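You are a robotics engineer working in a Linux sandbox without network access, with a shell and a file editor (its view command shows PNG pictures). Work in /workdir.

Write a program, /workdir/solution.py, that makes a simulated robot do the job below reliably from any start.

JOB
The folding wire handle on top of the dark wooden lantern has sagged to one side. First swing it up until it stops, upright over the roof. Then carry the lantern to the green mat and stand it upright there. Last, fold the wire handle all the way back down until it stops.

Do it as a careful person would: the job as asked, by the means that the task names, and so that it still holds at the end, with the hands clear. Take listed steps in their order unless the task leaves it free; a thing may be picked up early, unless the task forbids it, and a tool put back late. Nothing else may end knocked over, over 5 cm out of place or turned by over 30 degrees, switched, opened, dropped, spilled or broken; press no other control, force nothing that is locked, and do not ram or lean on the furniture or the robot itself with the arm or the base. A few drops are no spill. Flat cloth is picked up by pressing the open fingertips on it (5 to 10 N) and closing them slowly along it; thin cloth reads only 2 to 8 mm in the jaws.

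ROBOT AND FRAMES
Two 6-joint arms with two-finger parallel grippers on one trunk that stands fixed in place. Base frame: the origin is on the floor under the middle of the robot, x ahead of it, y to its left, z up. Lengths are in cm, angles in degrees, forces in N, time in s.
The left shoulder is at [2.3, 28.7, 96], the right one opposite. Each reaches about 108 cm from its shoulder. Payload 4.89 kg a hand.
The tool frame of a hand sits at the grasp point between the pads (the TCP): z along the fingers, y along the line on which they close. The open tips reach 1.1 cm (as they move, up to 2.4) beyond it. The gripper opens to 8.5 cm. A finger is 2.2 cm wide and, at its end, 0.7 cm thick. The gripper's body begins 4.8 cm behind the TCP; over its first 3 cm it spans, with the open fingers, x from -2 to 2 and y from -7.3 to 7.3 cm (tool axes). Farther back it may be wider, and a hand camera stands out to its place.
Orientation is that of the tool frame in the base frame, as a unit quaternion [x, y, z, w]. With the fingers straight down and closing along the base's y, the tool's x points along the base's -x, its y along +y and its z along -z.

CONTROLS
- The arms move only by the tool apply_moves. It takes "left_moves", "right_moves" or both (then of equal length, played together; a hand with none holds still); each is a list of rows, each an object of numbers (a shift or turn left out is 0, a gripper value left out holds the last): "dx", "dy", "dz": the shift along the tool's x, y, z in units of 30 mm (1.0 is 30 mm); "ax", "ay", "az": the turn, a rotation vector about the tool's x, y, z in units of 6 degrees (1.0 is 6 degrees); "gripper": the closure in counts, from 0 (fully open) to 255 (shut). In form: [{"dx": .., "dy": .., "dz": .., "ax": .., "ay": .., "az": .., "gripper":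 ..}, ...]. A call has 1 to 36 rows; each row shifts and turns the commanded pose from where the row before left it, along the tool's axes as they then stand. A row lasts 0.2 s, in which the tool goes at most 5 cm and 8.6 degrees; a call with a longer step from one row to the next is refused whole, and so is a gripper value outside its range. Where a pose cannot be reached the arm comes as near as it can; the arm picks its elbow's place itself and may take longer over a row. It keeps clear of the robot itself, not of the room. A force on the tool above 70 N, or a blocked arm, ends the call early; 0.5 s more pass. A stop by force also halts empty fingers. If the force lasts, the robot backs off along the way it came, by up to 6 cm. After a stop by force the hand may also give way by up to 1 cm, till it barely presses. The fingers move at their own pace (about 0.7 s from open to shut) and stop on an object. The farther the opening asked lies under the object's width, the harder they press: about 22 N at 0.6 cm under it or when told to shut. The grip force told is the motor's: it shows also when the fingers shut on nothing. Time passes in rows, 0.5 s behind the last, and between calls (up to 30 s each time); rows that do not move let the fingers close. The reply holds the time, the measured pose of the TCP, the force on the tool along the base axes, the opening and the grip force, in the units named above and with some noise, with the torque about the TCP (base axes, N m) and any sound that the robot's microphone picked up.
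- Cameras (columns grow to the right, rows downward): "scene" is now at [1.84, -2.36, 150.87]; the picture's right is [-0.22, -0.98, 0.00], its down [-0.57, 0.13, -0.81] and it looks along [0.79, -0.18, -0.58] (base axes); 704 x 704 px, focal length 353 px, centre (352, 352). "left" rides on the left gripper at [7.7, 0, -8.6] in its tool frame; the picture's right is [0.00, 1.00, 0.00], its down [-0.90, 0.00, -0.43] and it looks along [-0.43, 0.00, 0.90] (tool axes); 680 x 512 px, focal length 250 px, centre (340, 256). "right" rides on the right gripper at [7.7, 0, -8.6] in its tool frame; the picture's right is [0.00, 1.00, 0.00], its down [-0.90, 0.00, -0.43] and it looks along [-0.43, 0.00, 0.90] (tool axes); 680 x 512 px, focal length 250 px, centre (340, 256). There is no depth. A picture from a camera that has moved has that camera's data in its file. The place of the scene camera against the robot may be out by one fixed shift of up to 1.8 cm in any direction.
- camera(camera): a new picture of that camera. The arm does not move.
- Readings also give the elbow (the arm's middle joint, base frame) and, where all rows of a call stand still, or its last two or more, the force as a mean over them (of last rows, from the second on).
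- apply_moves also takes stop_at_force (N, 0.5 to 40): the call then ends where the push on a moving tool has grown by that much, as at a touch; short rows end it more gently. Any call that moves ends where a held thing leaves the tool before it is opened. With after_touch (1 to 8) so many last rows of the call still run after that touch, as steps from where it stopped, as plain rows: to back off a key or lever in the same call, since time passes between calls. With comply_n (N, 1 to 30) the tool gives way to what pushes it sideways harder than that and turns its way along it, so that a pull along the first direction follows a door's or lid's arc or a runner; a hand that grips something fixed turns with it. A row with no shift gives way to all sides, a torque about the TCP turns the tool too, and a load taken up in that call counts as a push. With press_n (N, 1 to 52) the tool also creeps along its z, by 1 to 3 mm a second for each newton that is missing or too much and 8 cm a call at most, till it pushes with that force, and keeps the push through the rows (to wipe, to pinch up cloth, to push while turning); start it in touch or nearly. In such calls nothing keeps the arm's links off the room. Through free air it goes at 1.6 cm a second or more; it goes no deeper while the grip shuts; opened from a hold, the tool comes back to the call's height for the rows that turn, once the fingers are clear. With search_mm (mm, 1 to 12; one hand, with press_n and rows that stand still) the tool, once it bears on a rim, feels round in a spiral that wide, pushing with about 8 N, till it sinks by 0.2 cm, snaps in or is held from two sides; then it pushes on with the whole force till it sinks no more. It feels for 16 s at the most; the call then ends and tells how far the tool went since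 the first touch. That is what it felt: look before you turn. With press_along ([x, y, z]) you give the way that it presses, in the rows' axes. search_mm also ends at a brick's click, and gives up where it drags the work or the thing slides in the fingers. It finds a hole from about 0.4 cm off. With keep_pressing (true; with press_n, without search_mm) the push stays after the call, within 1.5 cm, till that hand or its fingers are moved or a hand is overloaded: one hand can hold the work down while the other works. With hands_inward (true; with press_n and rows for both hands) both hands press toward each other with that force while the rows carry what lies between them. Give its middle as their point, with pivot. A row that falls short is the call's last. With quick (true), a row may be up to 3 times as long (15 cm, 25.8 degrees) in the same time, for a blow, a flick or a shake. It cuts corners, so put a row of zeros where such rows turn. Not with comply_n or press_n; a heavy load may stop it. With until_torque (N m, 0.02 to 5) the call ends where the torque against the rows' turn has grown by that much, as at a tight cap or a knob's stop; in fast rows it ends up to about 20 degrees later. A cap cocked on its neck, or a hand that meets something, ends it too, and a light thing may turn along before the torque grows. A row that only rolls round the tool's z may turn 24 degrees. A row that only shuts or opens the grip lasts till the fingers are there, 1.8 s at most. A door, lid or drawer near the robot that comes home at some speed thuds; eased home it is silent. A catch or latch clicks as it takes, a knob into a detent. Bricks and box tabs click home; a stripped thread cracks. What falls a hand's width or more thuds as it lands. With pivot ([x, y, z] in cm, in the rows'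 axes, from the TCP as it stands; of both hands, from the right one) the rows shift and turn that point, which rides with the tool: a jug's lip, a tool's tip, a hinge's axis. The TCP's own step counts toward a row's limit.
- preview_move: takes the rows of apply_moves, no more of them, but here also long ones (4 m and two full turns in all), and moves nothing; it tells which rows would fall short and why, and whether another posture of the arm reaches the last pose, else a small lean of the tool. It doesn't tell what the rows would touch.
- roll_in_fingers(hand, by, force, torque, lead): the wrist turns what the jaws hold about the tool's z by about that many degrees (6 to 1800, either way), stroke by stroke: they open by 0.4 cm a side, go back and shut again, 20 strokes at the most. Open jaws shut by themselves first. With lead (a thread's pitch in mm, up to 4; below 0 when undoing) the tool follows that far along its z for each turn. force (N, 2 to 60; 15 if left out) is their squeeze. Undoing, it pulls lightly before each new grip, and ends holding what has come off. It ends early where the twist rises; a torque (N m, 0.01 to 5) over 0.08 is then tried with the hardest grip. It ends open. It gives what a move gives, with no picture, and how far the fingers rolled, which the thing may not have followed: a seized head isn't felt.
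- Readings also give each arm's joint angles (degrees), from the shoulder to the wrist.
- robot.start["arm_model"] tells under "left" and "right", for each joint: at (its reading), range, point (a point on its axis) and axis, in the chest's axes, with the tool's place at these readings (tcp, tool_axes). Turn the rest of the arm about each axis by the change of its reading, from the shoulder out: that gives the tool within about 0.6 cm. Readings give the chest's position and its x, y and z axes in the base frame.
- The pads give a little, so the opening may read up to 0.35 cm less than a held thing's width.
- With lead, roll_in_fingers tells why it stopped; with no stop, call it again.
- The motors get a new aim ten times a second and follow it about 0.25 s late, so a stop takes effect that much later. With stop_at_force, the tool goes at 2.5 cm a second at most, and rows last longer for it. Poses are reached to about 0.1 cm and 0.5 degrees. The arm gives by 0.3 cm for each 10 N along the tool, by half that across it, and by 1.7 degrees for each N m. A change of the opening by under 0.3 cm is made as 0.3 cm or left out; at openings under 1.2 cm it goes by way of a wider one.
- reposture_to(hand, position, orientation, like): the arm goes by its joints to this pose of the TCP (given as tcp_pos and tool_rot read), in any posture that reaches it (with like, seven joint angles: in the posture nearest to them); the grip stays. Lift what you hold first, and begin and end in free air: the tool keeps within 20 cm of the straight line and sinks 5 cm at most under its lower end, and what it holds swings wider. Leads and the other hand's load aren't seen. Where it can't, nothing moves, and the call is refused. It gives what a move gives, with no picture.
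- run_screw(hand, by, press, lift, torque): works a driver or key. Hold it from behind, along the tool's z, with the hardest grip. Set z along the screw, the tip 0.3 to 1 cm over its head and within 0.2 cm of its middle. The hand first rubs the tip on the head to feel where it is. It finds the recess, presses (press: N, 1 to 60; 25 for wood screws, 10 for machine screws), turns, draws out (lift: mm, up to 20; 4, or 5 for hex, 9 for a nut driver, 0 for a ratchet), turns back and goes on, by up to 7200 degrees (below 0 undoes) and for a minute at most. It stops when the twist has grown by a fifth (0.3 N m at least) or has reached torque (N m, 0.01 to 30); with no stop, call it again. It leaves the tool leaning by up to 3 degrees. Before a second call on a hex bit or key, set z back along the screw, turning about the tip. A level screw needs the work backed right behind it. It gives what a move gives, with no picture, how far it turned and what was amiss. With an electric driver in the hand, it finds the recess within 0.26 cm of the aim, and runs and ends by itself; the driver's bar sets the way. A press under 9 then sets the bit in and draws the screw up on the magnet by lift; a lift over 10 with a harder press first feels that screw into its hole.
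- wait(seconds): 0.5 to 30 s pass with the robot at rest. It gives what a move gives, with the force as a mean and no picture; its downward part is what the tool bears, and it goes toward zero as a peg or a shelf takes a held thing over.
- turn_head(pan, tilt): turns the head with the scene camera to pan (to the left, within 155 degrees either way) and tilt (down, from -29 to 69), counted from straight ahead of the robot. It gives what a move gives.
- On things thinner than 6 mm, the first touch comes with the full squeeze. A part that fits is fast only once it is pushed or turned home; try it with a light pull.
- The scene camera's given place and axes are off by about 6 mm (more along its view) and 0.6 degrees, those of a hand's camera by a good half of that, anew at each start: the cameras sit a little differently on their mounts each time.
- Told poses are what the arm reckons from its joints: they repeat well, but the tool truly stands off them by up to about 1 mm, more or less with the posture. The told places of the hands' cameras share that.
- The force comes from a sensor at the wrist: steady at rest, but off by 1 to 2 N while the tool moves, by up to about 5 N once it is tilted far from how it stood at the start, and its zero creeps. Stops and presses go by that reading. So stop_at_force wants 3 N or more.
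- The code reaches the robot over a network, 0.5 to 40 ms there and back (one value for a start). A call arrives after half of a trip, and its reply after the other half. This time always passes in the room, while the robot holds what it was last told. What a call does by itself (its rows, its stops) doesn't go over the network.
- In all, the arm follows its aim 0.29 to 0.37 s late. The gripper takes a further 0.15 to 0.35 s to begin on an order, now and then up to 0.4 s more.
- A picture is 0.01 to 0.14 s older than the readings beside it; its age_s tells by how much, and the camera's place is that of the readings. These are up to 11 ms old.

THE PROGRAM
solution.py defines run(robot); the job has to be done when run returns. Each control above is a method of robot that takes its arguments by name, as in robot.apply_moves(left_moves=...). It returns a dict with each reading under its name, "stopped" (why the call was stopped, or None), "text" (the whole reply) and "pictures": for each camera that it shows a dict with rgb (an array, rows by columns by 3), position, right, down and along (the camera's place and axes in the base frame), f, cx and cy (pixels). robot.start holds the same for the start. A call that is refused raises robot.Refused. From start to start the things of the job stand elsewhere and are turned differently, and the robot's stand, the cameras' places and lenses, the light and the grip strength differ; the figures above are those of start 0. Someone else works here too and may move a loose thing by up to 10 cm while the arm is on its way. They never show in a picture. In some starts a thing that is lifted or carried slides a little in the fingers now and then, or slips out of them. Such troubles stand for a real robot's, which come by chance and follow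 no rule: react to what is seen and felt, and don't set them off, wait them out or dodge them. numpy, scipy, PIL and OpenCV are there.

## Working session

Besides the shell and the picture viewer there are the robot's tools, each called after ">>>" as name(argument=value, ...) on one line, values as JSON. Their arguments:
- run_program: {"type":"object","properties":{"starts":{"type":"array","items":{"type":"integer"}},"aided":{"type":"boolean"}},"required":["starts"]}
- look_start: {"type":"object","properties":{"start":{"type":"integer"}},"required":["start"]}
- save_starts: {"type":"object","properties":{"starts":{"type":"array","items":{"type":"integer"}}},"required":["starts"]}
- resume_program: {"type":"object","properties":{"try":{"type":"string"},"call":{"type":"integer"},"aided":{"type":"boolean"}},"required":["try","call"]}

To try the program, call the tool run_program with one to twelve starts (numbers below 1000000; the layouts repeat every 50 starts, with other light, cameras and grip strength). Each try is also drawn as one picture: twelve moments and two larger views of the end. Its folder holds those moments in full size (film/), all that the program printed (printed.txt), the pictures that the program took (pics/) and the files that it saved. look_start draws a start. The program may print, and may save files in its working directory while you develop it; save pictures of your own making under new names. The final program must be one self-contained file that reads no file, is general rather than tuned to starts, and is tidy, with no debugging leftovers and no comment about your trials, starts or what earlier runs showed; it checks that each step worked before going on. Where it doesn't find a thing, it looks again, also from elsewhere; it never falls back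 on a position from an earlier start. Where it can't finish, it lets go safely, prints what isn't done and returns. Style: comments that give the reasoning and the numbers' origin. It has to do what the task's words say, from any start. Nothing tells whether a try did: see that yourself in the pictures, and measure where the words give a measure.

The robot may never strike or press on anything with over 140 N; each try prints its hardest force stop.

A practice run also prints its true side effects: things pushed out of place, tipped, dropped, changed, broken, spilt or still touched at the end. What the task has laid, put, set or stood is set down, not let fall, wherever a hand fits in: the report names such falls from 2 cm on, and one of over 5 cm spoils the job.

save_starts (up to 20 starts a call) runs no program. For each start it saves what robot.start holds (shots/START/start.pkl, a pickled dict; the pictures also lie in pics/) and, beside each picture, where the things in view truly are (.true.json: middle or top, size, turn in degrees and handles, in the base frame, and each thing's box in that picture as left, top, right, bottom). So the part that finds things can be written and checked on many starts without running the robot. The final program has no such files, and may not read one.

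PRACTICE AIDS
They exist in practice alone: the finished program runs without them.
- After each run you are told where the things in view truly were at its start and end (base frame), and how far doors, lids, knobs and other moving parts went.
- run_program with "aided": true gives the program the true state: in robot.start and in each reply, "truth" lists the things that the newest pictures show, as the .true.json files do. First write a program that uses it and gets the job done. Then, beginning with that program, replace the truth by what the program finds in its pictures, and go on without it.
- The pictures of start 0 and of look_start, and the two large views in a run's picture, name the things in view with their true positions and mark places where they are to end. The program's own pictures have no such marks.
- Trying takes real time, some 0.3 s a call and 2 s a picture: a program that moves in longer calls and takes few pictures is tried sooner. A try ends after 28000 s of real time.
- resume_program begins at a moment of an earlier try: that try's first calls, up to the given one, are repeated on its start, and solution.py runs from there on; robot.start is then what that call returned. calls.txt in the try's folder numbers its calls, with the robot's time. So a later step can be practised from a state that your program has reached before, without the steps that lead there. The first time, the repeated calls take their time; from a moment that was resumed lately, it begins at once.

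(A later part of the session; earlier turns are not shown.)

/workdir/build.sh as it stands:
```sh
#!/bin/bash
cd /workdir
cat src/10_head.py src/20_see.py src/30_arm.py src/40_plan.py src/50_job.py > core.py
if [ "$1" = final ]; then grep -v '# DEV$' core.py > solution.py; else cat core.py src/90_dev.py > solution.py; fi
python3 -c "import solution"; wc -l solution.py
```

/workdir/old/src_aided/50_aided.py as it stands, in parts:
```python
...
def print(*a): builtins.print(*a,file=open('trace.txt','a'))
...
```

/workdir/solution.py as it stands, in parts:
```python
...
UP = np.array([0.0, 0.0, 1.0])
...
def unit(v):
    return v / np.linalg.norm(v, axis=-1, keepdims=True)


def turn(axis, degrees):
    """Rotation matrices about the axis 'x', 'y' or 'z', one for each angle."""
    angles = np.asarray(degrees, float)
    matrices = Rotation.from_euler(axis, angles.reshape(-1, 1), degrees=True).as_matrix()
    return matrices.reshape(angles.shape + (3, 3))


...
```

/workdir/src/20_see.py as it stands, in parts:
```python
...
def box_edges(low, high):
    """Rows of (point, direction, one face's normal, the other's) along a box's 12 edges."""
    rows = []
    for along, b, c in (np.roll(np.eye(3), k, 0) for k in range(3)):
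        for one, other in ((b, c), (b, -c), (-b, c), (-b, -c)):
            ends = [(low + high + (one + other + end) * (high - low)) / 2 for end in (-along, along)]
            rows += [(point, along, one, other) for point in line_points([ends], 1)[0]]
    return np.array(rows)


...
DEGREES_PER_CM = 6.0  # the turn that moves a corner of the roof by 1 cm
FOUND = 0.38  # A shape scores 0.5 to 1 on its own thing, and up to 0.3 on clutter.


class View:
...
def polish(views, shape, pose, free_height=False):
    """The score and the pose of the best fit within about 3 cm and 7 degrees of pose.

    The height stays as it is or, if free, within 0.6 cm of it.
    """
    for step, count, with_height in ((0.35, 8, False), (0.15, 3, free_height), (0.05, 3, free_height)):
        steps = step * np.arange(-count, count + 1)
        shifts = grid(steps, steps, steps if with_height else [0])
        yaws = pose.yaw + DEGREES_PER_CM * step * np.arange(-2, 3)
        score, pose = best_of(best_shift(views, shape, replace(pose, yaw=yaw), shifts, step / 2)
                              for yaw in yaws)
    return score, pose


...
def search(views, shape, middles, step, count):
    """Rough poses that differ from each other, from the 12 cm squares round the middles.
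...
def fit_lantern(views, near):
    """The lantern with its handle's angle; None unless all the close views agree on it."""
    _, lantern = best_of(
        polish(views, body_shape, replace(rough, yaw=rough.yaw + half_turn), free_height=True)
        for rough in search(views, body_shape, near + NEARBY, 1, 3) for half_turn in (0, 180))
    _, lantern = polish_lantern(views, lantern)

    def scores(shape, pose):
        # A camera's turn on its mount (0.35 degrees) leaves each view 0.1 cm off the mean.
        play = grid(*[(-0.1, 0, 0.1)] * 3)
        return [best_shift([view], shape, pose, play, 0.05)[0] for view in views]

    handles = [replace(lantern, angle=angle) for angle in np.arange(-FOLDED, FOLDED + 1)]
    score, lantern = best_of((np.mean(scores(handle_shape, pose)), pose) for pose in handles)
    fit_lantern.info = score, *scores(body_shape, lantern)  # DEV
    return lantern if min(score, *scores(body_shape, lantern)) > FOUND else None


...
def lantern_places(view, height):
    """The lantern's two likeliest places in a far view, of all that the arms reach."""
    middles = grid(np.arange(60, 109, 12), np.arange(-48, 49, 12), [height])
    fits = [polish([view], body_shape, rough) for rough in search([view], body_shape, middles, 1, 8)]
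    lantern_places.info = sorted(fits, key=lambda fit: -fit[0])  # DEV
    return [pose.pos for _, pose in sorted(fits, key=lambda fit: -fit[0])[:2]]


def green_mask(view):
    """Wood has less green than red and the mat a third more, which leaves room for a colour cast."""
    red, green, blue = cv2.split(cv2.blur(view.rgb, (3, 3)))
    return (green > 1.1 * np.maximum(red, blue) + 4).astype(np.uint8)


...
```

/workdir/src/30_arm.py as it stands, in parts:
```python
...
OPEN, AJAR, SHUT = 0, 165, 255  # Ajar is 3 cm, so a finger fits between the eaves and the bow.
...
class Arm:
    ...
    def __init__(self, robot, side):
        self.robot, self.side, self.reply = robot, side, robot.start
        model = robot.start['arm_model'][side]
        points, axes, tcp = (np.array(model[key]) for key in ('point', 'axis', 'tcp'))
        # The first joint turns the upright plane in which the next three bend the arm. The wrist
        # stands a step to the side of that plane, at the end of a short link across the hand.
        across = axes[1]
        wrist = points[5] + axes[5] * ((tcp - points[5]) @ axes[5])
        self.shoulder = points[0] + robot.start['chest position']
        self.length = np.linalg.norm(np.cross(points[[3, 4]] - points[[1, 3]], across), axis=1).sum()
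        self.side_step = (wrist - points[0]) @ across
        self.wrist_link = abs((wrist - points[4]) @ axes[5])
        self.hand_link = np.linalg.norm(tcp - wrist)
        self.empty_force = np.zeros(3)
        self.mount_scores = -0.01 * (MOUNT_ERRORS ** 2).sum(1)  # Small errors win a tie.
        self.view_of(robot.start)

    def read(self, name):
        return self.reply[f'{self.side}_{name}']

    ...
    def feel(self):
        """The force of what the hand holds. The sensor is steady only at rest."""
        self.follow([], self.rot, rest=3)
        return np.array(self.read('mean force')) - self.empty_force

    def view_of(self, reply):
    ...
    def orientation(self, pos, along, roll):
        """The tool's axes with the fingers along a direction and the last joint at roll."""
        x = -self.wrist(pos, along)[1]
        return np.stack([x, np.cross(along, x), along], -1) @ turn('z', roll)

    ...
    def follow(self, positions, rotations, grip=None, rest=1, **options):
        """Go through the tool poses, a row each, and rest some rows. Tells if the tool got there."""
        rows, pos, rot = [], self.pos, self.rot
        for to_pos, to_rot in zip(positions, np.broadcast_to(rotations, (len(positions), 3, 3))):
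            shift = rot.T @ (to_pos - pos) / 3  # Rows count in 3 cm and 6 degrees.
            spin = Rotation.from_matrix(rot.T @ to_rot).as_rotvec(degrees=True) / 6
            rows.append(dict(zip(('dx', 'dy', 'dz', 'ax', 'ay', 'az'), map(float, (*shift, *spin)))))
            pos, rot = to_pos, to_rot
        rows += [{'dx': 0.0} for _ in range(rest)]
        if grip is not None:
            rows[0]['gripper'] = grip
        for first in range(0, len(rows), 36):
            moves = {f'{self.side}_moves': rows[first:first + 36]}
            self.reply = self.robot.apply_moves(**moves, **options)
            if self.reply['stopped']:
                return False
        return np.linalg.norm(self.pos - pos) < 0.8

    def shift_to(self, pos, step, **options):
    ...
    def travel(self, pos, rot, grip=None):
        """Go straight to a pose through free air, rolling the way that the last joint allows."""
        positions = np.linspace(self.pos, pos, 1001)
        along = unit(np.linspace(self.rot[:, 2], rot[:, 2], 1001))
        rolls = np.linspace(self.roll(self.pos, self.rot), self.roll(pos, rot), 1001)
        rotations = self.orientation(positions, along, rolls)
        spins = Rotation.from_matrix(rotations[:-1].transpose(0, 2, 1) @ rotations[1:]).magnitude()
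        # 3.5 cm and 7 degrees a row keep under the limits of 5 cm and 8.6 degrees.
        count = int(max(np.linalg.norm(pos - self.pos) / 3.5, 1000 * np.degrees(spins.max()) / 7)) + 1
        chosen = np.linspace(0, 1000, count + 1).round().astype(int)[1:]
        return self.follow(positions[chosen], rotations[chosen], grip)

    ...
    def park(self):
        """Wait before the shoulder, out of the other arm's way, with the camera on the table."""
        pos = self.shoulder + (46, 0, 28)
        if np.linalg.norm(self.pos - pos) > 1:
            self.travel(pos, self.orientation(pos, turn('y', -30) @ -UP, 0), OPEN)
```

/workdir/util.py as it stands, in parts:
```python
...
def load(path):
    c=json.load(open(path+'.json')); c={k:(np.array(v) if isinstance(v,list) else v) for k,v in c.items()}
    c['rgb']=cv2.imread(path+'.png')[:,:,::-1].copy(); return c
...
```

```bash
cd /workdir && python3 summ.py 010; for s in 105 63; do echo == $s; grep -v ' feel' runs/010_start$s/trace.txt | cut -c1-230; done
```

```text
010_start52 hS!tSC!tC#S!tS wire 0.65 body 0.56 track 0.15 mat 0.59 Fmax 6 0.3 -3.5 88.0 
010_start53 hSC?m#SC?m#S wire 0.56 body 0.57 track 0.44 mat 0.36 Fmax 7 -1.7 -7.3 -0.4 -4.2 88.0 
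010_start60 hSC#!bSC#S wire 0.62 body 0.58 track 0.46 mat 0.78 Fmax 7 -1.9 -5.7 0.1 -8.1 88.0 
010_start63 hSC#SC!b#SC#S wire 0.64 body 0.44 track 0.60 mat 0.63 Fmax 7 -1.7 14.5 2.9 10.8 2.5 3.1 88.0 
010_start65 hS!tSC!tC#S!tS wire 0.63 body 0.59 track 0.21 mat 0.51 Fmax 6 0.7 2.9 88.0 
010_start105 hSC!bSC#S wire 0.58 body 0.40 track 0.48 mat 0.53 Fmax 12 -1.8 -88.0 -6.3 -3.8 88.0 
010_start107 hSC!bSC!b#C#S wire 0.70 body 0.60 track 0.63 mat 0.66 Fmax 7 -0.0 9.7 0.1 3.7 3.1 88.0 
010_start109 hS!tSC!tC#S!tS wire 0.47 body 0.54 track 0.33 mat 0.54 Fmax 6 -1.0 -4.4 88.0 
== 105
7 lantern_places [(0.58, array([76.75, 18.8 ])), (0.39, array([77.15, 18.95])), (0.36, array([76.1 , 19.35])), (0.31, array([76.5 , 17.95]))] | [76.7, 17.8, 93.1] yaw 108 a 88.0 tilt 0 mat [74.9, -14.7, 75.6] candle None
14 fit_lantern ('[76.7  17.85 93.25] yaw 108.3 a 88.0', array([0.73, 0.64, 0.72], dtype=float32)) | [76.7, 17.8, 93.1] yaw 108 a 88.0 tilt 0 mat [74.9, -14.7, 75.6] candle 0
14 fit_mat ('[ 74.88 -14.36  75.75] yaw 82.8 a 0.0', 0.89) | [76.7, 17.8, 93.1] yaw 108 a 88.0 tilt 0 mat [74.9, -14.7, 75.6] candle 0
14 plan_swing ('left', 25.0, -10.0, -5.0, 0.0, 0.3153973717779578) | [76.7, 17.8, 93.1] yaw 108 a 88.0 tilt 0 mat [74.9, -14.7, 75.6] candle 0
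23 track_lantern ('[76.6  17.85 93.05] yaw 108.6 a 88.0', 0.69, True) | [76.7, 17.8, 93.1] yaw 108 a 88.0 tilt 0 mat [74.9, -14.7, 75.6] candle 0
31 take_handle (True, 0.59) | [76.7, 17.9, 93.2] yaw 108 a 88.0 tilt 0 mat [74.9, -14.7, 75.6] candle 0
56 let_go  | [76.6, 18.2, 93.1] yaw 108 a -1.8 tilt 0 mat [74.9, -14.7, 75.6] candle 0
61 fit_lantern ('[76.6 18.3 93.3] yaw 108.3 a -1.0', array([0.83, 0.58, 0.71], dtype=float32)) | [76.6, 18.2, 93.1] yaw 108 a -1.8 tilt 0 mat [74.9, -14.7, 75.6] candle 0
61 fit_mat ('[ 74.94 -14.32  75.75] yaw 82.8 a 0.0', 0.86) | [76.6, 18.2, 93.1] yaw 108 a -1.8 tilt 0 mat [74.9, -14.7, 75.6] candle 0
61 plan_carry ('left', 20.0, -10.0, 0.0, 0.3344791299991512, array([ 74.94, -14.32,  95.75])) | [76.6, 18.2, 93.1] yaw 108 a -1.8 tilt 0 mat [74.9, -14.7, 75.6] candle 0
71 track_lantern ('[76.45 18.3  93.3 ] yaw 107.7 a -1.0', 0.74, True) | [76.6, 18.2, 93.1] yaw 108 a -1.8 tilt 0 mat [74.9, -14.7, 75.6] candle 0
78 take_handle (True, 0.39) | [76.6, 18.2, 93.1] yaw 108 a -1.0 tilt 0 mat [74.9, -14.7, 75.6] candle 0
78 track_lantern ('[76.45 18.3  93.3 ] yaw 108.3 a -1.0', 0.72, True) | [76.6, 18.2, 93.1] yaw 108 a -1.0 tilt 0 mat [74.9, -14.7, 75.6] candle 0
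80 track_lantern ('[77.06 17.37 95.7 ] yaw 107.7 a -1.0', 0.71, True) | [77.2, 17.3, 95.6] yaw 108 a 4.7 tilt 1 mat [74.9, -14.7, 75.6] candle 1
83 track_lantern ('[74.96 16.61 95.69] yaw 108.0 a -1.0', 0.67, True) | [75.1, 16.6, 95.7] yaw 108 a 4.7 tilt 1 mat [74.9, -14.7, 75.6] candle 1
86 track_lantern ('[74.99 12.71 95.78] yaw 107.7 a -1.0', 0.68, True) | [75.0, 12.7, 95.8] yaw 108 a 5.1 tilt 1 mat [74.9, -14.7, 75.3] candle 1
89 track_lantern ('[74.91  8.89 95.69] yaw 107.7 a -1.0', 0.7, True) | [75.0, 8.8, 95.7] yaw 108 a 5.1 tilt 1 mat [74.9, -14.7, 75.3] candle 1
92 track_lantern ('[74.94  5.03 95.72] yaw 107.4 a -1.0', 0.72, True) | [75.0, 5.0, 95.7] yaw 108 a 5.2 tilt 1 mat [74.9, -14.7, 75.3] candle 1
94 track_lantern ('[74.96  1.19 95.77] yaw 107.7 a -1.0', 0.75, True) | [75.0, 1.1, 95.8] yaw 108 a 5.4 tilt 1 mat [74.9, -14.7, 75.3] candle 1
94 bear (True, 0.39) | [75.0, 1.1, 95.8] yaw 108 a 5.4 tilt 1 mat [74.9, -14.7, 75.3] candle 1
INJECT drop_edge
102 bear (False, 0.0) | [75.3, 2.7, 93.6] yaw 107 a -88.0 tilt 4 mat [74.9, -14.7, 75.3] candle 4
107 let_go  | [75.3, 2.7, 93.6] yaw 107 a -88.0 tilt 4 mat [74.9, -14.7, 75.3] candle 4
117 fit_lantern ('[75.39  2.54 93.55] yaw 108.9 a -85.0', array([0.58, 0.4 , 0.53], dtype=float32)) | [75.3, 2.7, 93.6] yaw 107 a -88.0 tilt 4 mat [74.9, -14.7, 75.3] candle 4
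117 fit_mat ('[ 75.14 -13.67  75.75] yaw 83.1 a 0.0', 0.74) | [75.3, 2.7, 93.6] yaw 107 a -88.0 tilt 4 mat [74.9, -14.7, 75.3] candle 4
117 plan_swing ('right', -25.0, 25.0, -15.0, 0.0, 0.34308364195929575) | [75.3, 2.7, 93.6] yaw 107 a -88.0 tilt 4 mat [74.9, -14.7, 75.3] candle 4
125 track_lantern ('[75.19  3.29 93.3 ] yaw 107.7 a -85.0', 0.48, True) | [75.3, 2.7, 93.6] yaw 107 a -88.0 tilt 4 mat [74.9, -14.7, 75.3] candle 4
132 take_handle (True, 0.55) | [76.1, 2.7, 93.6] yaw 103 a -88.0 tilt 3 mat [74.9, -14.7, 75.3] candle 3
157 let_go  | [76.0, 3.0, 93.6] yaw 104 a -6.3 tilt 4 mat [74.9, -14.7, 75.3] candle 4
167 fit_lantern ('[76.04  3.09 93.8 ] yaw 104.7 a -2.0', array([0.84, 0.53, 0.57], dtype=float32)) | [76.0, 3.0, 93.6] yaw 104 a -6.3 tilt 4 mat [74.9, -14.7, 75.6] candle 4
167 fit_mat ('[ 74.83 -14.34  75.75] yaw 82.8 a 0.0', 0.78) | [76.0, 3.0, 93.6] yaw 104 a -6.3 tilt 4 mat [74.9, -14.7, 75.6] candle 4
167 plan_carry ('right', -10.0, -10.0, 0.0, 0.1115234916114169, array([ 74.83, -14.34,  95.75])) | [76.0, 3.0, 93.6] yaw 104 a -6.3 tilt 4 mat [74.9, -14.7, 75.6] candle 4
181 track_lantern ('[76.09  2.89 93.4 ] yaw 104.7 a -2.0', 0.59, True) | [76.0, 3.0, 93.6] yaw 104 a -6.3 tilt 4 mat [74.9, -14.7, 75.3] candle 4
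188 take_handle (True, 0.35) | [76.0, 3.1, 93.6] yaw 104 a -5.2 tilt 4 mat [74.9, -14.7, 75.3] candle 4
188 track_lantern ('[76.04  2.84 93.3 ] yaw 104.4 a -2.0', 0.55, True) | [76.0, 3.1, 93.6] yaw 104 a -5.2 tilt 4 mat [74.9, -14.7, 75.3] candle 4
190 track_lantern ('[76.04  3.56 95.94] yaw 104.7 a -2.0', 0.66, True) | [76.1, 3.6, 96.0] yaw 104 a -2.8 tilt 1 mat [74.9, -14.7, 75.3] candle 1
193 track_lantern ('[74.8   1.88 95.83] yaw 104.7 a -2.0', 0.61, True) | [74.8, 1.9, 95.8] yaw 104 a -2.7 tilt 2 mat [74.9, -14.7, 75.3] candle 2
196 track_lantern ('[74.94 -1.46 95.22] yaw 104.7 a -2.0', 0.69, True) | [75.0, -1.4, 95.3] yaw 104 a -2.7 tilt 1 mat [74.9, -14.7, 75.3] candle 1
198 track_lantern ('[74.79 -4.6  95.69] yaw 104.7 a -2.0', 0.64, True) | [74.8, -4.5, 95.8] yaw 104 a -2.0 tilt 2 mat [74.9, -14.7, 75.3] candle 2
201 track_lantern ('[74.82 -7.73 95.83] yaw 104.4 a -2.0', 0.69, True) | [74.9, -7.7, 95.8] yaw 104 a -2.0 tilt 2 mat [74.9, -14.7, 75.3] candle 2
204 track_lantern ('[ 74.95 -11.16  95.76] yaw 104.4 a -2.0', 0.67, True) | [75.0, -11.1, 95.8] yaw 104 a -2.1 tilt 2 mat [74.9, -14.7, 75.3] candle 2
206 track_lantern ('[ 74.75 -14.3   95.82] yaw 104.4 a -2.0', 0.69, True) | [74.8, -14.3, 95.8] yaw 104 a -2.1 tilt 2 mat [74.9, -14.7, 75.3] candle 2
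206 bear (True, 0.35) | [74.8, -14.3, 95.8] yaw 104 a -2.1 tilt 2 mat [74.9, -14.7, 75.3] candle 2
206 fit_mat ('[ 74.75 -13.9   75.75] yaw 83.1 a 0.0', 0.53) | [74.8, -14.3, 95.8] yaw 104 a -2.1 tilt 2 mat [74.9, -14.7, 75.3] candle 2
   STOP stopped in row 13 (right hand): the force on the tool changed by as much as was asked; the commanded | [74.8, -14.0, 93.9] yaw 104 a -3.9 tilt 1 mat [74.9, -14.7, 75.3] candle 1
221 let_go  | [74.3, -14.0, 93.7] yaw 104 a -3.8 tilt 0 mat [74.9, -14.7, 75.3] candle 0
226 fit_lantern ('[ 74.4 -14.1  93.7] yaw 105.0 a -4.0', array([0.78, 0.63, 0.78], dtype=float32)) | [74.3, -14.0, 93.7] yaw 104 a -3.8 tilt 0 mat [74.9, -14.7, 75.3] candle 0
226 fit_mat ('[ 74.98 -14.82  75.75] yaw 83.1 a 0.0', 0.91) | [74.3, -14.0, 93.7] yaw 104 a -3.8 tilt 0 mat [74.9, -14.7, 75.3] candle 0
226 plan_swing ('right', -25.0, 25.0, 0.0, 0.0, 0.23765520482999136) | [74.3, -14.0, 93.7] yaw 104 a -3.8 tilt 0 mat [74.9, -14.7, 75.3] candle 0
234 track_lantern ('[ 74.35 -14.15  93.75] yaw 104.7 a -4.0', 0.64, True) | [74.3, -14.0, 93.7] yaw 104 a -3.8 tilt 0 mat [74.9, -14.7, 75.3] candle 0
242 take_handle (True, 0.43) | [74.3, -14.0, 93.7] yaw 104 a -4.4 tilt 0 mat [74.9, -14.7, 75.3] candle 0
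267 let_go  | [74.3, -14.0, 93.7] yaw 105 a 88.0 tilt 0 mat [74.9, -14.7, 75.3] candle 0
272 fit_lantern ('[ 74.45 -14.05  93.6 ] yaw 105.3 a 88.0', array([0.7 , 0.65, 0.76], dtype=float32)) | [74.3, -14.0, 93.7] yaw 105 a 88.0 tilt 0 mat [74.9, -14.7, 75.3] candle 0
272 fit_mat ('[ 74.96 -14.82  75.75] yaw 83.1 a 0.0', 0.89) | [74.3, -14.0, 93.7] yaw 105 a 88.0 tilt 0 mat [74.9, -14.7, 75.3] candle 0
END 278.8
== 63
7 lantern_places [(0.51, array([73.4, 14.8])), (0.41, array([73.3, 14.8])), (0.27, array([ 59.7 , -18.95])), (0.25, array([ 97.85, -15.2 ]))] | [74.9, 13.9, 93.1] yaw -107 a 88.0 tilt 0 mat [78.0, -20.0, 75.6] candle None
14 fit_lantern ('[74.85 13.9  93.15] yaw -105.9 a 88.0', array([0.73, 0.53, 0.7 ], dtype=float32)) | [74.9, 13.9, 93.1] yaw -107 a 88.0 tilt 0 mat [78.0, -20.0, 75.6] candle 0
14 fit_mat ('[ 78.21 -19.9   75.65] yaw 90.6 a 0.0', 0.96) | [74.9, 13.9, 93.1] yaw -107 a 88.0 tilt 0 mat [78.0, -20.0, 75.6] candle 0
14 plan_swing ('left', 25.0, -25.0, 0.0, 180.0, 0.22135544290522755) | [74.9, 13.9, 93.1] yaw -107 a 88.0 tilt 0 mat [78.0, -20.0, 75.6] candle 0
23 track_lantern ('[74.7 13.8 93.2] yaw -106.5 a 88.0', 0.62, True) | [74.9, 13.9, 93.1] yaw -107 a 88.0 tilt 0 mat [78.0, -20.0, 75.3] candle 0
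31 take_handle (True, 0.59) | [74.9, 13.8, 93.2] yaw -107 a 88.0 tilt 0 mat [78.0, -20.0, 75.3] candle 0
56 let_go  | [74.6, 13.5, 93.1] yaw -106 a -1.7 tilt 0 mat [78.0, -20.0, 75.6] candle 0
61 fit_lantern ('[74.7  13.55 93.1 ] yaw -105.6 a -2.0', array([0.71, 0.55, 0.73], dtype=float32)) | [74.6, 13.5, 93.1] yaw -106 a -1.7 tilt 0 mat [78.0, -20.0, 75.6] candle 0
61 fit_mat ('[ 78.24 -19.87  75.65] yaw 90.3 a 0.0', 0.98) | [74.6, 13.5, 93.1] yaw -106 a -1.7 tilt 0 mat [78.0, -20.0, 75.6] candle 0
61 plan_carry ('right', 20.0, 10.0, 180.0, 0.32072156520657213, array([ 78.24, -19.87,  95.65])) | [74.6, 13.5, 93.1] yaw -106 a -1.7 tilt 0 mat [78.0, -20.0, 75.6] candle 0
76 track_lantern ('[74.45 13.65 93.2 ] yaw -105.3 a -2.0', 0.76, True) | [74.6, 13.5, 93.1] yaw -106 a -1.7 tilt 0 mat [78.0, -20.0, 75.6] candle 0
84 take_handle (True, 0.4) | [74.7, 13.6, 93.2] yaw -105 a -1.2 tilt 0 mat [78.0, -20.0, 75.6] candle 0
84 track_lantern ('[74.5  13.75 93.2 ] yaw -104.4 a -2.0', 0.82, True) | [74.7, 13.6, 93.2] yaw -105 a -1.2 tilt 0 mat [78.0, -20.0, 75.6] candle 0
86 track_lantern ('[75.2  15.3  95.68] yaw -104.4 a -2.0', 0.67, True) | [75.4, 15.3, 95.6] yaw -105 a 9.1 tilt 2 mat [78.0, -20.0, 75.6] candle 0
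90 track_lantern ('[75.04  9.9  95.72] yaw -104.7 a -2.0', 0.68, True) | [75.3, 9.8, 95.6] yaw -105 a 9.0 tilt 1 mat [78.0, -20.0, 75.3] candle 0
93 track_lantern ('[75.52  6.14 95.54] yaw -104.4 a -2.0', 0.69, True) | [75.7, 6.1, 95.5] yaw -105 a 9.0 tilt 1 mat [78.0, -20.0, 75.3] candle 0
96 track_lantern ('[75.91  2.39 95.64] yaw -104.7 a -2.0', 0.71, True) | [76.1, 2.3, 95.6] yaw -105 a 9.0 tilt 1 mat [78.0, -20.0, 75.3] candle 0
99 track_lantern ('[76.21 -1.3  95.63] yaw -104.4 a -2.0', 0.77, True) | [76.4, -1.4, 95.6] yaw -105 a 9.0 tilt 1 mat [78.0, -20.0, 75.3] candle 0
99 bear (True, 0.36) | [76.4, -1.4, 95.6] yaw -105 a 9.0 tilt 1 mat [78.0, -20.0, 75.3] candle 0
INJECT down_edge
   STOP stopped in row 14 (right hand): the force on the tool changed by as much as was asked; the commanded | [76.5, -0.8, 93.6] yaw -105 a 14.2 tilt 3 mat [78.0, -20.0, 75.3] candle 0
114 let_go  | [76.4, -0.9, 93.5] yaw -105 a 14.5 tilt 3 mat [78.0, -20.0, 75.3] candle 0
120 fit_lantern ('[76.31 -0.85 93.5 ] yaw -104.1 a 12.0', array([0.7 , 0.44, 0.47], dtype=float32)) | [76.4, -0.9, 93.5] yaw -105 a 14.5 tilt 3 mat [78.0, -20.0, 75.6] candle 3
120 fit_mat ('[ 77.87 -19.83  75.65] yaw 90.0 a 0.0', 0.7) | [76.4, -0.9, 93.5] yaw -105 a 14.5 tilt 3 mat [78.0, -20.0, 75.6] candle 3
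120 plan_swing ('left', -5.0, -5.0, 10.0, 180.0, 0.08570073169338285) | [76.4, -0.9, 93.5] yaw -105 a 14.5 tilt 3 mat [78.0, -20.0, 75.6] candle 3
133 track_lantern ('[76.36 -0.85 93.4 ] yaw -103.8 a 12.0', 0.6, True) | [76.4, -0.9, 93.5] yaw -105 a 14.5 tilt 3 mat [78.0, -20.0, 75.3] candle 3
141 take_handle (True, 0.4) | [76.4, -0.9, 93.5] yaw -105 a 14.6 tilt 3 mat [78.0, -20.0, 75.3] candle 3
152 let_go  | [76.3, -0.9, 93.5] yaw -105 a 2.9 tilt 3 mat [78.0, -20.0, 75.3] candle 3
163 fit_lantern ('[76.26 -0.9  93.55] yaw -103.5 a 1.0', array([0.67, 0.47, 0.52], dtype=float32)) | [76.3, -0.9, 93.5] yaw -105 a 2.9 tilt 3 mat [78.0, -20.0, 75.6] candle 3
163 fit_mat ('[ 77.87 -19.84  75.65] yaw 90.0 a 0.0', 0.69) | [76.3, -0.9, 93.5] yaw -105 a 2.9 tilt 3 mat [78.0, -20.0, 75.6] candle 3
163 plan_carry ('right', 10.0, 5.0, 180.0, 0.10579575285969707, array([ 77.87, -19.84,  95.65])) | [76.3, -0.9, 93.5] yaw -105 a 2.9 tilt 3 mat [78.0, -20.0, 75.6] candle 3
171 track_lantern ('[76.16 -0.8  93.65] yaw -104.1 a 1.0', 0.65, True) | [76.3, -0.9, 93.5] yaw -105 a 2.9 tilt 3 mat [78.0, -20.0, 75.3] candle 3
179 take_handle (True, 0.36) | [76.4, -0.8, 93.5] yaw -104 a 4.4 tilt 3 mat [78.0, -20.0, 75.3] candle 3
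179 track_lantern ('[76.16 -0.75 93.55] yaw -103.2 a 1.0', 0.69, True) | [76.4, -0.8, 93.5] yaw -104 a 4.4 tilt 3 mat [78.0, -20.0, 75.3] candle 3
181 track_lantern ('[76.88  0.37 93.79] yaw -103.5 a 1.0', 0.72, True) | [77.1, 0.3, 93.8] yaw -104 a 8.4 tilt 2 mat [78.0, -20.0, 75.3] candle 3
181 bear (False, 0.36) | [77.1, 0.3, 93.8] yaw -104 a 8.4 tilt 2 mat [78.0, -20.0, 75.3] candle 3
   STOP stopped in row 5 (right hand): the force on the tool changed by as much as was asked; the commanded  | [77.0, 0.5, 93.5] yaw -104 a 10.3 tilt 3 mat [78.0, -20.0, 75.3] candle 3
195 let_go  | [76.9, 0.4, 93.5] yaw -104 a 10.8 tilt 3 mat [78.0, -20.0, 75.3] candle 3
201 fit_lantern ('[76.83  0.47 93.4 ] yaw -102.6 a 9.0', array([0.72, 0.44, 0.49], dtype=float32)) | [76.9, 0.4, 93.5] yaw -104 a 10.8 tilt 3 mat [78.0, -20.0, 75.6] candle 3
201 fit_mat ('[ 77.85 -19.85  75.65] yaw 90.0 a 0.0', 0.71) | [76.9, 0.4, 93.5] yaw -104 a 10.8 tilt 3 mat [78.0, -20.0, 75.6] candle 3
201 plan_swing ('left', 0.0, -5.0, 10.0, 180.0, 0.07692235433675297) | [76.9, 0.4, 93.5] yaw -104 a 10.8 tilt 3 mat [78.0, -20.0, 75.6] candle 3
214 track_lantern ('[76.93  0.47 93.25] yaw -102.6 a 9.0', 0.6, True) | [76.9, 0.4, 93.5] yaw -104 a 10.8 tilt 3 mat [78.0, -20.0, 75.3] candle 3
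222 take_handle (True, 0.36) | [76.9, 0.4, 93.5] yaw -104 a 10.9 tilt 2 mat [78.0, -20.0, 75.3] candle 3
231 let_go  | [76.8, 0.3, 93.5] yaw -103 a 2.5 tilt 3 mat [78.0, -20.0, 75.3] candle 3
236 fit_lantern ('[77.03  0.32 93.3 ] yaw -101.1 a 0.0', array([0.84, 0.47, 0.57], dtype=float32)) | [76.8, 0.3, 93.5] yaw -103 a 2.5 tilt 3 mat [78.0, -20.0, 75.6] candle 3
236 fit_mat ('[ 78.18 -19.88  75.65] yaw 90.3 a 0.0', 0.89) | [76.8, 0.3, 93.5] yaw -103 a 2.5 tilt 3 mat [78.0, -20.0, 75.6] candle 3
236 plan_carry ('right', 15.0, 5.0, 180.0, 0.149078315301323, array([ 78.18, -19.88,  95.65])) | [76.8, 0.3, 93.5] yaw -103 a 2.5 tilt 3 mat [78.0, -20.0, 75.6] candle 3
249 track_lantern ('[76.58  0.42 93.65] yaw -102.0 a 0.0', 0.71, True) | [76.8, 0.3, 93.5] yaw -103 a 2.5 tilt 3 mat [78.0, -20.0, 75.3] candle 3
257 take_handle (True, 0.36) | [76.9, 0.6, 93.5] yaw -100 a 4.0 tilt 3 mat [78.0, -20.0, 75.3] candle 3
257 track_lantern ('[76.63  0.62 93.5 ] yaw -99.3 a 0.0', 0.68, True) | [76.9, 0.6, 93.5] yaw -100 a 4.0 tilt 3 mat [78.0, -20.0, 75.3] candle 3
260 track_lantern ('[77.18  0.78 95.77] yaw -99.0 a 0.0', 0.78, True) | [77.4, 0.6, 95.7] yaw -100 a 4.2 tilt 1 mat [78.0, -20.0, 75.3] candle 3
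262 track_lantern ('[77.21 -3.06 95.67] yaw -99.0 a 0.0', 0.78, True) | [77.4, -3.2, 95.6] yaw -100 a 4.9 tilt 1 mat [78.0, -20.0, 75.3] candle 3
265 track_lantern ('[77.48 -6.35 95.68] yaw -99.3 a 0.0', 0.77, True) | [77.7, -6.5, 95.6] yaw -100 a 5.0 tilt 1 mat [78.0, -20.0, 75.3] candle 3
268 track_lantern ('[77.58 -9.74 95.65] yaw -99.3 a 0.0', 0.72, True) | [77.8, -9.8, 95.6] yaw -100 a 5.0 tilt 1 mat [78.0, -20.0, 75.3] candle 3
270 track_lantern ('[ 77.67 -13.12  95.57] yaw -99.3 a 0.0', 0.71, True) | [77.9, -13.2, 95.5] yaw -100 a 5.1 tilt 1 mat [78.0, -20.0, 75.3] candle 3
273 track_lantern ('[ 78.06 -16.44  95.68] yaw -99.0 a 0.0', 0.65, True) | [78.3, -16.6, 95.6] yaw -100 a 5.2 tilt 1 mat [78.0, -20.0, 75.3] candle 3
276 track_lantern ('[ 78.18 -19.84  95.66] yaw -99.0 a 0.0', 0.7, True) | [78.4, -20.0, 95.6] yaw -100 a 5.3 tilt 1 mat [78.0, -20.0, 75.3] candle 3
276 bear (True, 0.36) | [78.4, -20.0, 95.6] yaw -100 a 5.3 tilt 1 mat [78.0, -20.0, 75.3] candle 3
276 fit_mat ('[ 78.58 -19.57  75.65] yaw 91.5 a 0.0', 0.63) | [78.4, -20.0, 95.6] yaw -100 a 5.3 tilt 1 mat [78.0, -20.0, 75.3] candle 1
   STOP stopped in row 12 (right hand): the force on the tool changed by as much as was asked; the commanded | [78.4, -20.2, 93.8] yaw -100 a 3.4 tilt 1 mat [78.0, -20.0, 75.3] candle 1
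291 let_go  | [78.5, -20.3, 93.7] yaw -100 a 3.1 tilt 0 mat [78.0, -20.0, 75.3] candle 0
297 fit_lantern ('[ 78.43 -20.14  93.75] yaw -99.3 a 2.0', array([0.68, 0.68, 0.73], dtype=float32)) | [78.5, -20.3, 93.7] yaw -100 a 3.1 tilt 0 mat [78.0, -20.0, 75.3] candle 0
297 fit_mat ('[ 77.86 -19.89  75.65] yaw 90.0 a 0.0', 0.93) | [78.5, -20.3, 93.7] yaw -100 a 3.1 tilt 0 mat [78.0, -20.0, 75.3] candle 0
297 plan_swing ('right', -15.0, 25.0, 5.0, 180.0, 0.26861155010887494) | [78.5, -20.3, 93.7] yaw -100 a 3.1 tilt 0 mat [78.0, -20.0, 75.3] candle 0
304 track_lantern ('[ 78.33 -20.14  93.9 ] yaw -99.3 a 2.0', 0.76, True) | [78.5, -20.3, 93.7] yaw -100 a 3.1 tilt 0 mat [78.0, -20.0, 75.3] candle 0
312 take_handle (True, 0.4) | [78.5, -20.3, 93.7] yaw -100 a 1.6 tilt 0 mat [78.0, -20.0, 75.3] candle 0
337 let_go  | [78.4, -20.4, 93.7] yaw -98 a 88.0 tilt 0 mat [78.0, -20.0, 75.3] candle 0
342 fit_lantern ('[ 78.33 -20.29  93.75] yaw -98.1 a 88.0', array([0.64, 0.69, 0.75], dtype=float32)) | [78.4, -20.4, 93.7] yaw -98 a 88.0 tilt 0 mat [78.0, -20.0, 75.3] candle 0
342 fit_mat ('[ 77.83 -19.91  75.65] yaw 90.0 a 0.0', 0.93) | [78.4, -20.4, 93.7] yaw -98 a 88.0 tilt 0 mat [78.0, -20.0, 75.3] candle 0
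END 348.6
```

View /workdir/runs/010_start105/film.png

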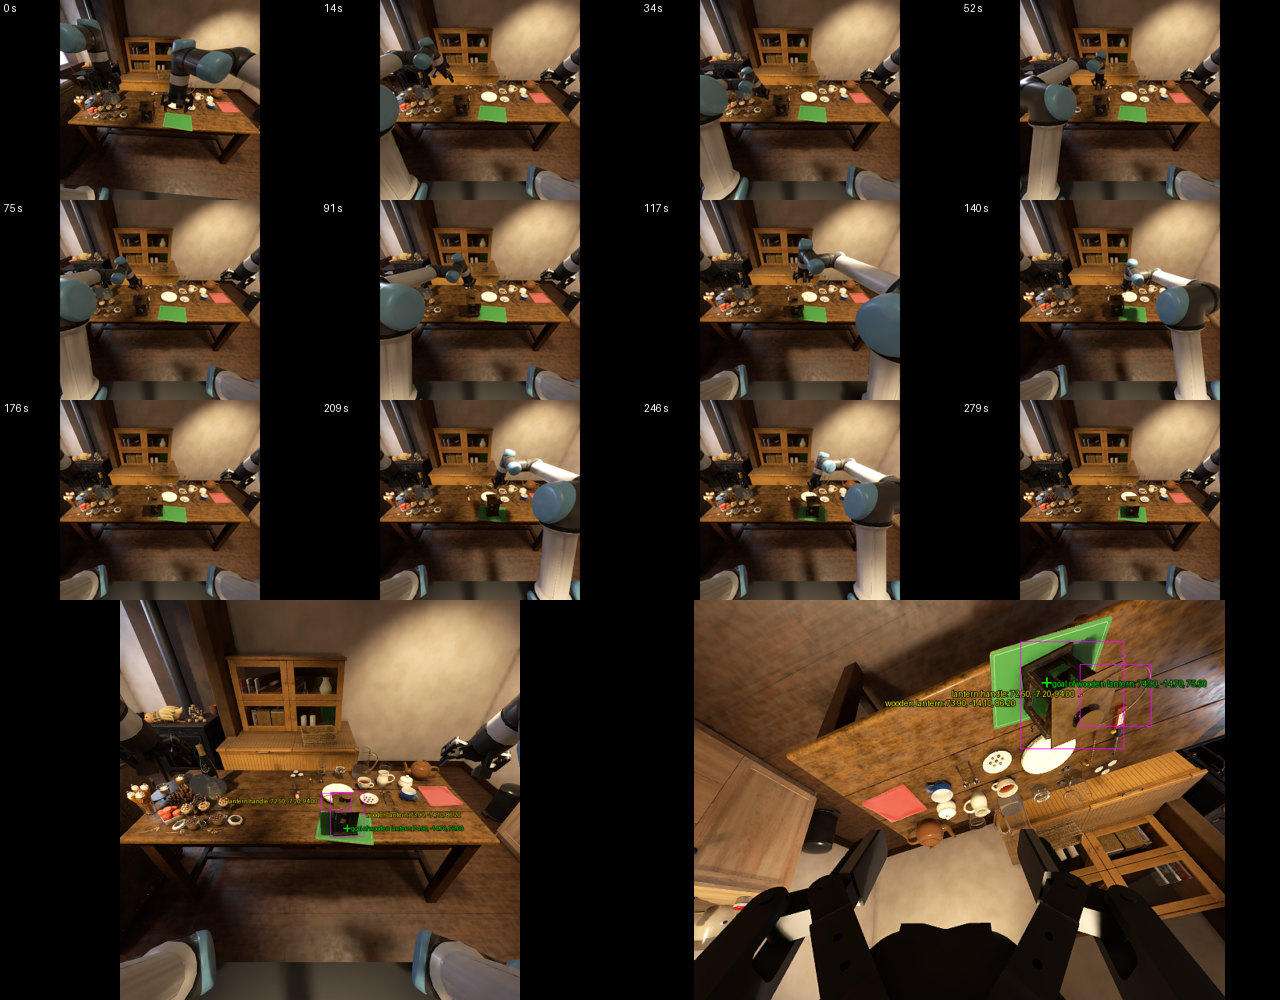

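```bash
cd /workdir && for s in 60 107; do echo == $s; grep -v ' feel' runs/010_start$s/trace.txt | grep -B5 -A3 'bear (False' | sed 's/mat \[.*//' | cut -c1-200; done; echo == 53; grep -B2 -A1 'fit_mat (None' runs/010_start53/trace.txt | cut -c1-200; python3 - <<'E'
import json,glob
L=json.load(open('/workdir/runs/010_start53/log.json')); print([(i,l['cam'],l['tag']) for i,l in enumerate(L) if l['tag']=='over' and l['cam']=='left']); print(sorted(glob.glob('/workdir/runs/010_start53/pics/*left.png')))
E
```

```text
== 60
78 track_lantern ('[72.45 23.05 93.4 ] yaw -8.1 a -3.0', 0.61, True) | [72.2, 22.9, 93.1] yaw -8 a -1.9 tilt 0 
86 take_handle (True, 0.42) | [72.2, 22.9, 93.2] yaw -9 a -3.4 tilt 0 
86 track_lantern ('[72.5  22.95 93.3 ] yaw -8.7 a -3.0', 0.55, True) | [72.2, 22.9, 93.2] yaw -9 a -3.4 tilt 0 
88 track_lantern ('[72.7  22.96 95.61] yaw -9.0 a -3.0', 0.46, True) | [72.4, 23.0, 95.4] yaw -9 a -3.5 tilt 1 
   STOP stopped in row 6 (right hand): the force on the tool changed by as much as was asked; the commanded  | [73.7, 22.0, 93.1] yaw -10 a -3.7 tilt 0 
91 bear (False, 0.68) | [73.7, 22.0, 93.1] yaw -10 a -3.7 tilt 0 
99 let_go  | [73.9, 22.0, 93.1] yaw -7 a -5.7 tilt 0 
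110 fit_lantern ('[74.01 22.13 93.05] yaw -6.9 a -7.0', array([0.83, 0.58, 0.61], dtype=float32)) | [73.9, 22.0, 93.1] yaw -7 a -5.7 tilt 0 
110 fit_mat ('[75.7  -9.73 75.5 ] yaw 92.7 a 0.0', 0.96) | [73.9, 22.0, 93.1] yaw -7 a -5.7 tilt 0 
== 107
78 track_lantern ('[72.87 23.49 95.87] yaw -132.9 a -1.0', 0.68, True) | [72.9, 23.6, 95.8] yaw -133 a 0.8 tilt 1 
81 track_lantern ('[73.35 19.67 95.71] yaw -132.9 a -1.0', 0.67, True) | [73.3, 19.8, 95.8] yaw -133 a 1.1 tilt 1 
84 track_lantern ('[73.93 15.83 95.87] yaw -132.6 a -1.0', 0.65, True) | [73.9, 15.9, 96.0] yaw -133 a 1.2 tilt 1 
84 bear (True, 0.31) | [73.9, 15.9, 96.0] yaw -133 a 1.2 tilt 1 
INJECT drop
90 bear (False, 0.0) | [74.3, 14.4, 93.1] yaw -129 a 9.7 tilt 0 
96 let_go  | [74.3, 14.4, 93.1] yaw -129 a 9.7 tilt 0 
101 fit_lantern ('[74.39 14.3  93.3 ] yaw -129.0 a 10.0', array([0.83, 0.63, 0.71], dtype=float32)) | [74.3, 14.4, 93.1] yaw -129 a 9.7 tilt 0 
101 fit_mat ('[ 78.01 -14.92  75.85] yaw 90.0 a 0.0', 0.93) | [74.3, 14.4, 93.1] yaw -129 a 9.7 tilt 0 
--
129 plan_carry ('right', 20.0, 5.0, 180.0, 0.4086785093994957, array([ 77.95, -14.89,  95.85])) | [74.3, 14.4, 93.1] yaw -129 a 0.1 tilt 0 
144 track_lantern ('[74.29 14.5  93.3 ] yaw -129.0 a 0.0', 0.75, True) | [74.3, 14.4, 93.1] yaw -129 a 0.1 tilt 0 
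152 take_handle (True, 0.39) | [74.3, 14.4, 93.1] yaw -129 a -0.1 tilt 0 
152 track_lantern ('[74.29 14.5  93.3 ] yaw -129.0 a 0.0', 0.81, True) | [74.3, 14.4, 93.1] yaw -129 a -0.1 tilt 0 
154 track_lantern ('[75.39 15.57 94.47] yaw -128.4 a 0.0', 0.73, True) | [75.5, 15.5, 94.3] yaw -129 a 6.3 tilt 1 
154 bear (False, 0.39) | [75.5, 15.5, 94.3] yaw -129 a 6.3 tilt 1 
   STOP stopped in row 8 (right hand): the force on the tool changed by as much as was asked; the commanded  | [75.3, 15.2, 93.2] yaw -129 a 3.8 tilt 0 
168 let_go  | [75.3, 15.2, 93.1] yaw -129 a 3.7 tilt 0 
177 fit_lantern ('[75.29 15.12 93.4 ] yaw -128.7 a 4.0', array([0.84, 0.64, 0.66], dtype=float32)) | [75.3, 15.2, 93.1] yaw -129 a 3.7 tilt 0 
== 53
132 track_lantern ('[ 80.61 -27.4   95.87] yaw -14.7 a -2.0', 0.56, True) | [80.6, -27.4, 95.9] yaw -15 a -5.4 tilt 2 mat [74.2, -34.8, 75.3] candle 2
132 bear (True, 0.45) | [80.6, -27.4, 95.9] yaw -15 a -5.4 tilt 2 mat [74.2, -34.8, 75.3] candle 2
132 fit_mat (None, 0.37) | [80.6, -27.4, 95.9] yaw -15 a -5.4 tilt 2 mat [74.2, -34.8, 75.3] candle 2
134 feel (array([ 0.94, -0.22, -6.18]), 0.45) | [80.6, -27.4, 95.9] yaw -15 a -5.4 tilt 2 mat [74.2, -34.8, 75.3] candle 2
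--
213 track_lantern ('[ 74.04 -34.74  95.9 ] yaw -15.3 a -1.0', 0.72, True) | [73.9, -34.6, 95.7] yaw -16 a -1.1 tilt 1 mat [74.2, -34.8, 75.3] candle 1
213 bear (True, 0.31) | [73.9, -34.6, 95.7] yaw -16 a -1.1 tilt 1 mat [74.2, -34.8, 75.3] candle 1
213 fit_mat (None, 0.36) | [73.9, -34.6, 95.7] yaw -16 a -1.1 tilt 1 mat [74.2, -34.8, 75.3] candle 1
215 feel (array([ 0.58,  1.11, -6.52]), 0.31) | [73.9, -34.6, 95.7] yaw -16 a -1.1 tilt 1 mat [74.2, -34.8, 75.3] candle 1
[(23, 'left', 'over'), (36, 'left', 'over')]
['/workdir/runs/010_start53/pics/000_left.png', '/workdir/runs/010_start53/pics/007_left.png', '/workdir/runs/010_start53/pics/010_left.png', '/workdir/runs/010_start53/pics/014_left.png', '/workdir/runs/010_start53/pics/038_left.png', '/workdir/runs/010_start53/pics/040_left.png', '/workdir/runs/010_start53/pics/089_left.png', '/workdir/runs/010_start53/pics/141_left.png']
```

View /workdir/runs/010_start53/pics/089_left.png

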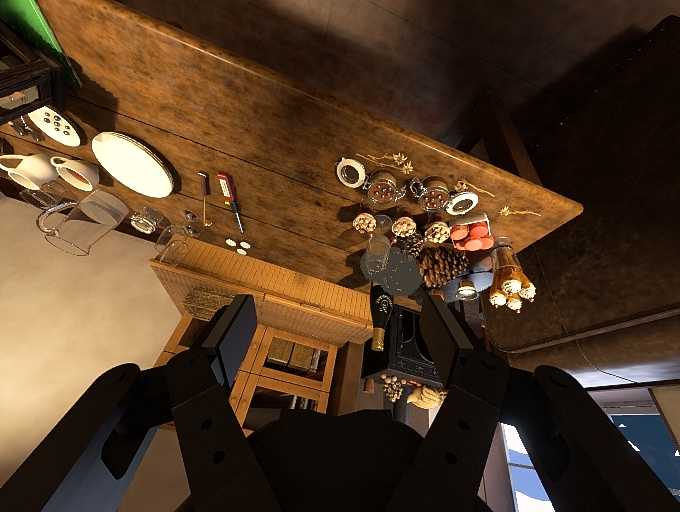

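```bash
cd /workdir && export OMP_NUM_THREADS=1 OPENBLAS_NUM_THREADS=1 && python3 - <<'E'
def sub(p,*pairs):
    s=open(p).read()
    for a,b in pairs:
        assert s.count(a)==1,(p,a)
        s=s.replace(a,b)
    open(p,'w').write(s)
sub('src/30_arm.py',
('''        """Wait before the shoulder, out of the other arm's way, with the camera on the table."""
        pos = self.shoulder + (46, 0, 28)
        if np.linalg.norm(self.pos - pos) > 1:
            self.travel(pos, self.orientation(pos, turn('y', -30) @ -UP, 0), OPEN)
''','''        """Wait high before the shoulder, out of the other arm's way.

        The hand points 30 degrees forward and 17 inward, so its camera covers the other's work.
        """
        pos = self.shoulder + (46, 0, 28)
        along = unit(np.array([0.5, -0.3 * np.sign(pos[1]), -0.87]))
        if np.linalg.norm(self.pos - pos) > 1:
            self.travel(pos, self.orientation(pos, along, 0), OPEN)
'''),
('''        self.follow([], self.rot, rest=3)
        return np.array(self.read('mean force')) - self.empty_force
''','''        rested = self.follow([], self.rot, rest=3)
        return np.array(self.read('mean force' if rested else 'contact_force')) - self.empty_force
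'''),
('''        self.length = np.linalg.norm(np.cross(points[[3, 4]] - points[[1, 3]], across), axis=1).sum()
''','''        limbs = points[[3, 4]] - points[[1, 3]]
        self.length = np.linalg.norm(np.cross(limbs, across), axis=1).sum()
'''),
('''        """Go through the tool poses, a row each, and rest some rows. Tells if the tool got there."""
''','''        """Go through the tool poses, a row each, and rest some rows. Tells if it got there."""
'''),
('''            rows.append(dict(zip(('dx', 'dy', 'dz', 'ax', 'ay', 'az'), map(float, (*shift, *spin)))))
''','''            values = np.r_[shift, spin].tolist()
            rows.append(dict(zip(('dx', 'dy', 'dz', 'ax', 'ay', 'az'), values)))
'''),
('''        return np.linalg.norm(self.pos - pos) < 0.8
''','''        return np.linalg.norm(self.pos - pos) < 0.8  # twice what the arm gives under its loads
'''),
('''        count = int(max(np.linalg.norm(pos - self.pos) / 3.5, 1000 * np.degrees(spins.max()) / 7)) + 1
        chosen = np.linspace(0, 1000, count + 1).round().astype(int)[1:]
''','''        rows = max(np.linalg.norm(pos - self.pos) / 3.5, 1000 * np.degrees(spins.max()) / 7)
        chosen = np.linspace(0, 1000, int(rows) + 2).round().astype(int)[1:]
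'''))
sub('src/20_see.py',
('''FOUND = 0.38  # A shape scores 0.5 to 1 on its own thing, and up to 0.3 on clutter.
''','''
# A score is about the share of a shape's lines that lie on an edge. Chance edges in clutter give
# up to CLUTTER; the thing itself gives a half or more, even with one side lost in shadow.
CLUTTER, FOUND = 0.3, 0.38
'''),
('''    return lantern if min(score, *scores(body_shape, lantern)) > FOUND else None
''','''    # With its foot on the mat's edge the lantern leans by 3 degrees, and the body fits less well.
    return lantern if score > FOUND and min(scores(body_shape, lantern)) > CLUTTER else None
'''),
('''            ends = [(low + high + (one + other + end) * (high - low)) / 2 for end in (-along, along)]
''','''            ends = (low + high + (one + other + [-along, along]) * (high - low)) / 2
'''),
('''    for step, count, with_height in ((0.35, 8, False), (0.15, 3, free_height), (0.05, 3, free_height)):
''','''    stages = (0.35, 8, False), (0.15, 3, free_height), (0.05, 3, free_height)
    for step, count, with_height in stages:  # Each stage spans one step of the one before.
'''),
('''    fits = [polish([view], body_shape, rough) for rough in search([view], body_shape, middles, 1, 8)]
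''','''    fits = [polish([view], body_shape, rough)
            for rough in search([view], body_shape, middles, 1, 8)]
'''),
('''    """Wood has less green than red and the mat a third more, which leaves room for a colour cast."""
''','''    """Wood has less green than red and the mat a third more: room enough for a colour cast."""
'''))
E
./build.sh final; awk 'length>100{print FILENAME":"FNR": "$0}' solution.py
```

```text
819 solution.py
solution.py:472:      ((1.85, 1.9, 0.55), (2.4, -1, 0.9), (4, -2.7, 0.9), (5, -4.9, 0.9), (5.9, -7, 0.9), (4, -8, 1.3))]
solution.py:499:     """The hand's least distance from the roof, the cap, the handle's legs and the table's things."""
solution.py:520:     stations = [pos - back * rot[..., 2] for back in ((0, 2.5, BACK_OFF) if with_approach else (0,))]
solution.py:741:             lantern = track_lantern(arm.look(), self.lantern) if moved and arm.holds_wire() else None
solution.py:742:             if lantern is None or np.linalg.norm(lantern.pos - arm.pos) - length > MAX_SLIDE * -arm.rot[2, 2]:
solution.py:759:                 self.bear(arm, strides([way[-1], way[-1] + mat.pos - self.mat.pos]), lantern, length)
solution.py:790:             # The handle sinks the last degree by itself; pressed on its stop it would tip the lantern.
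```

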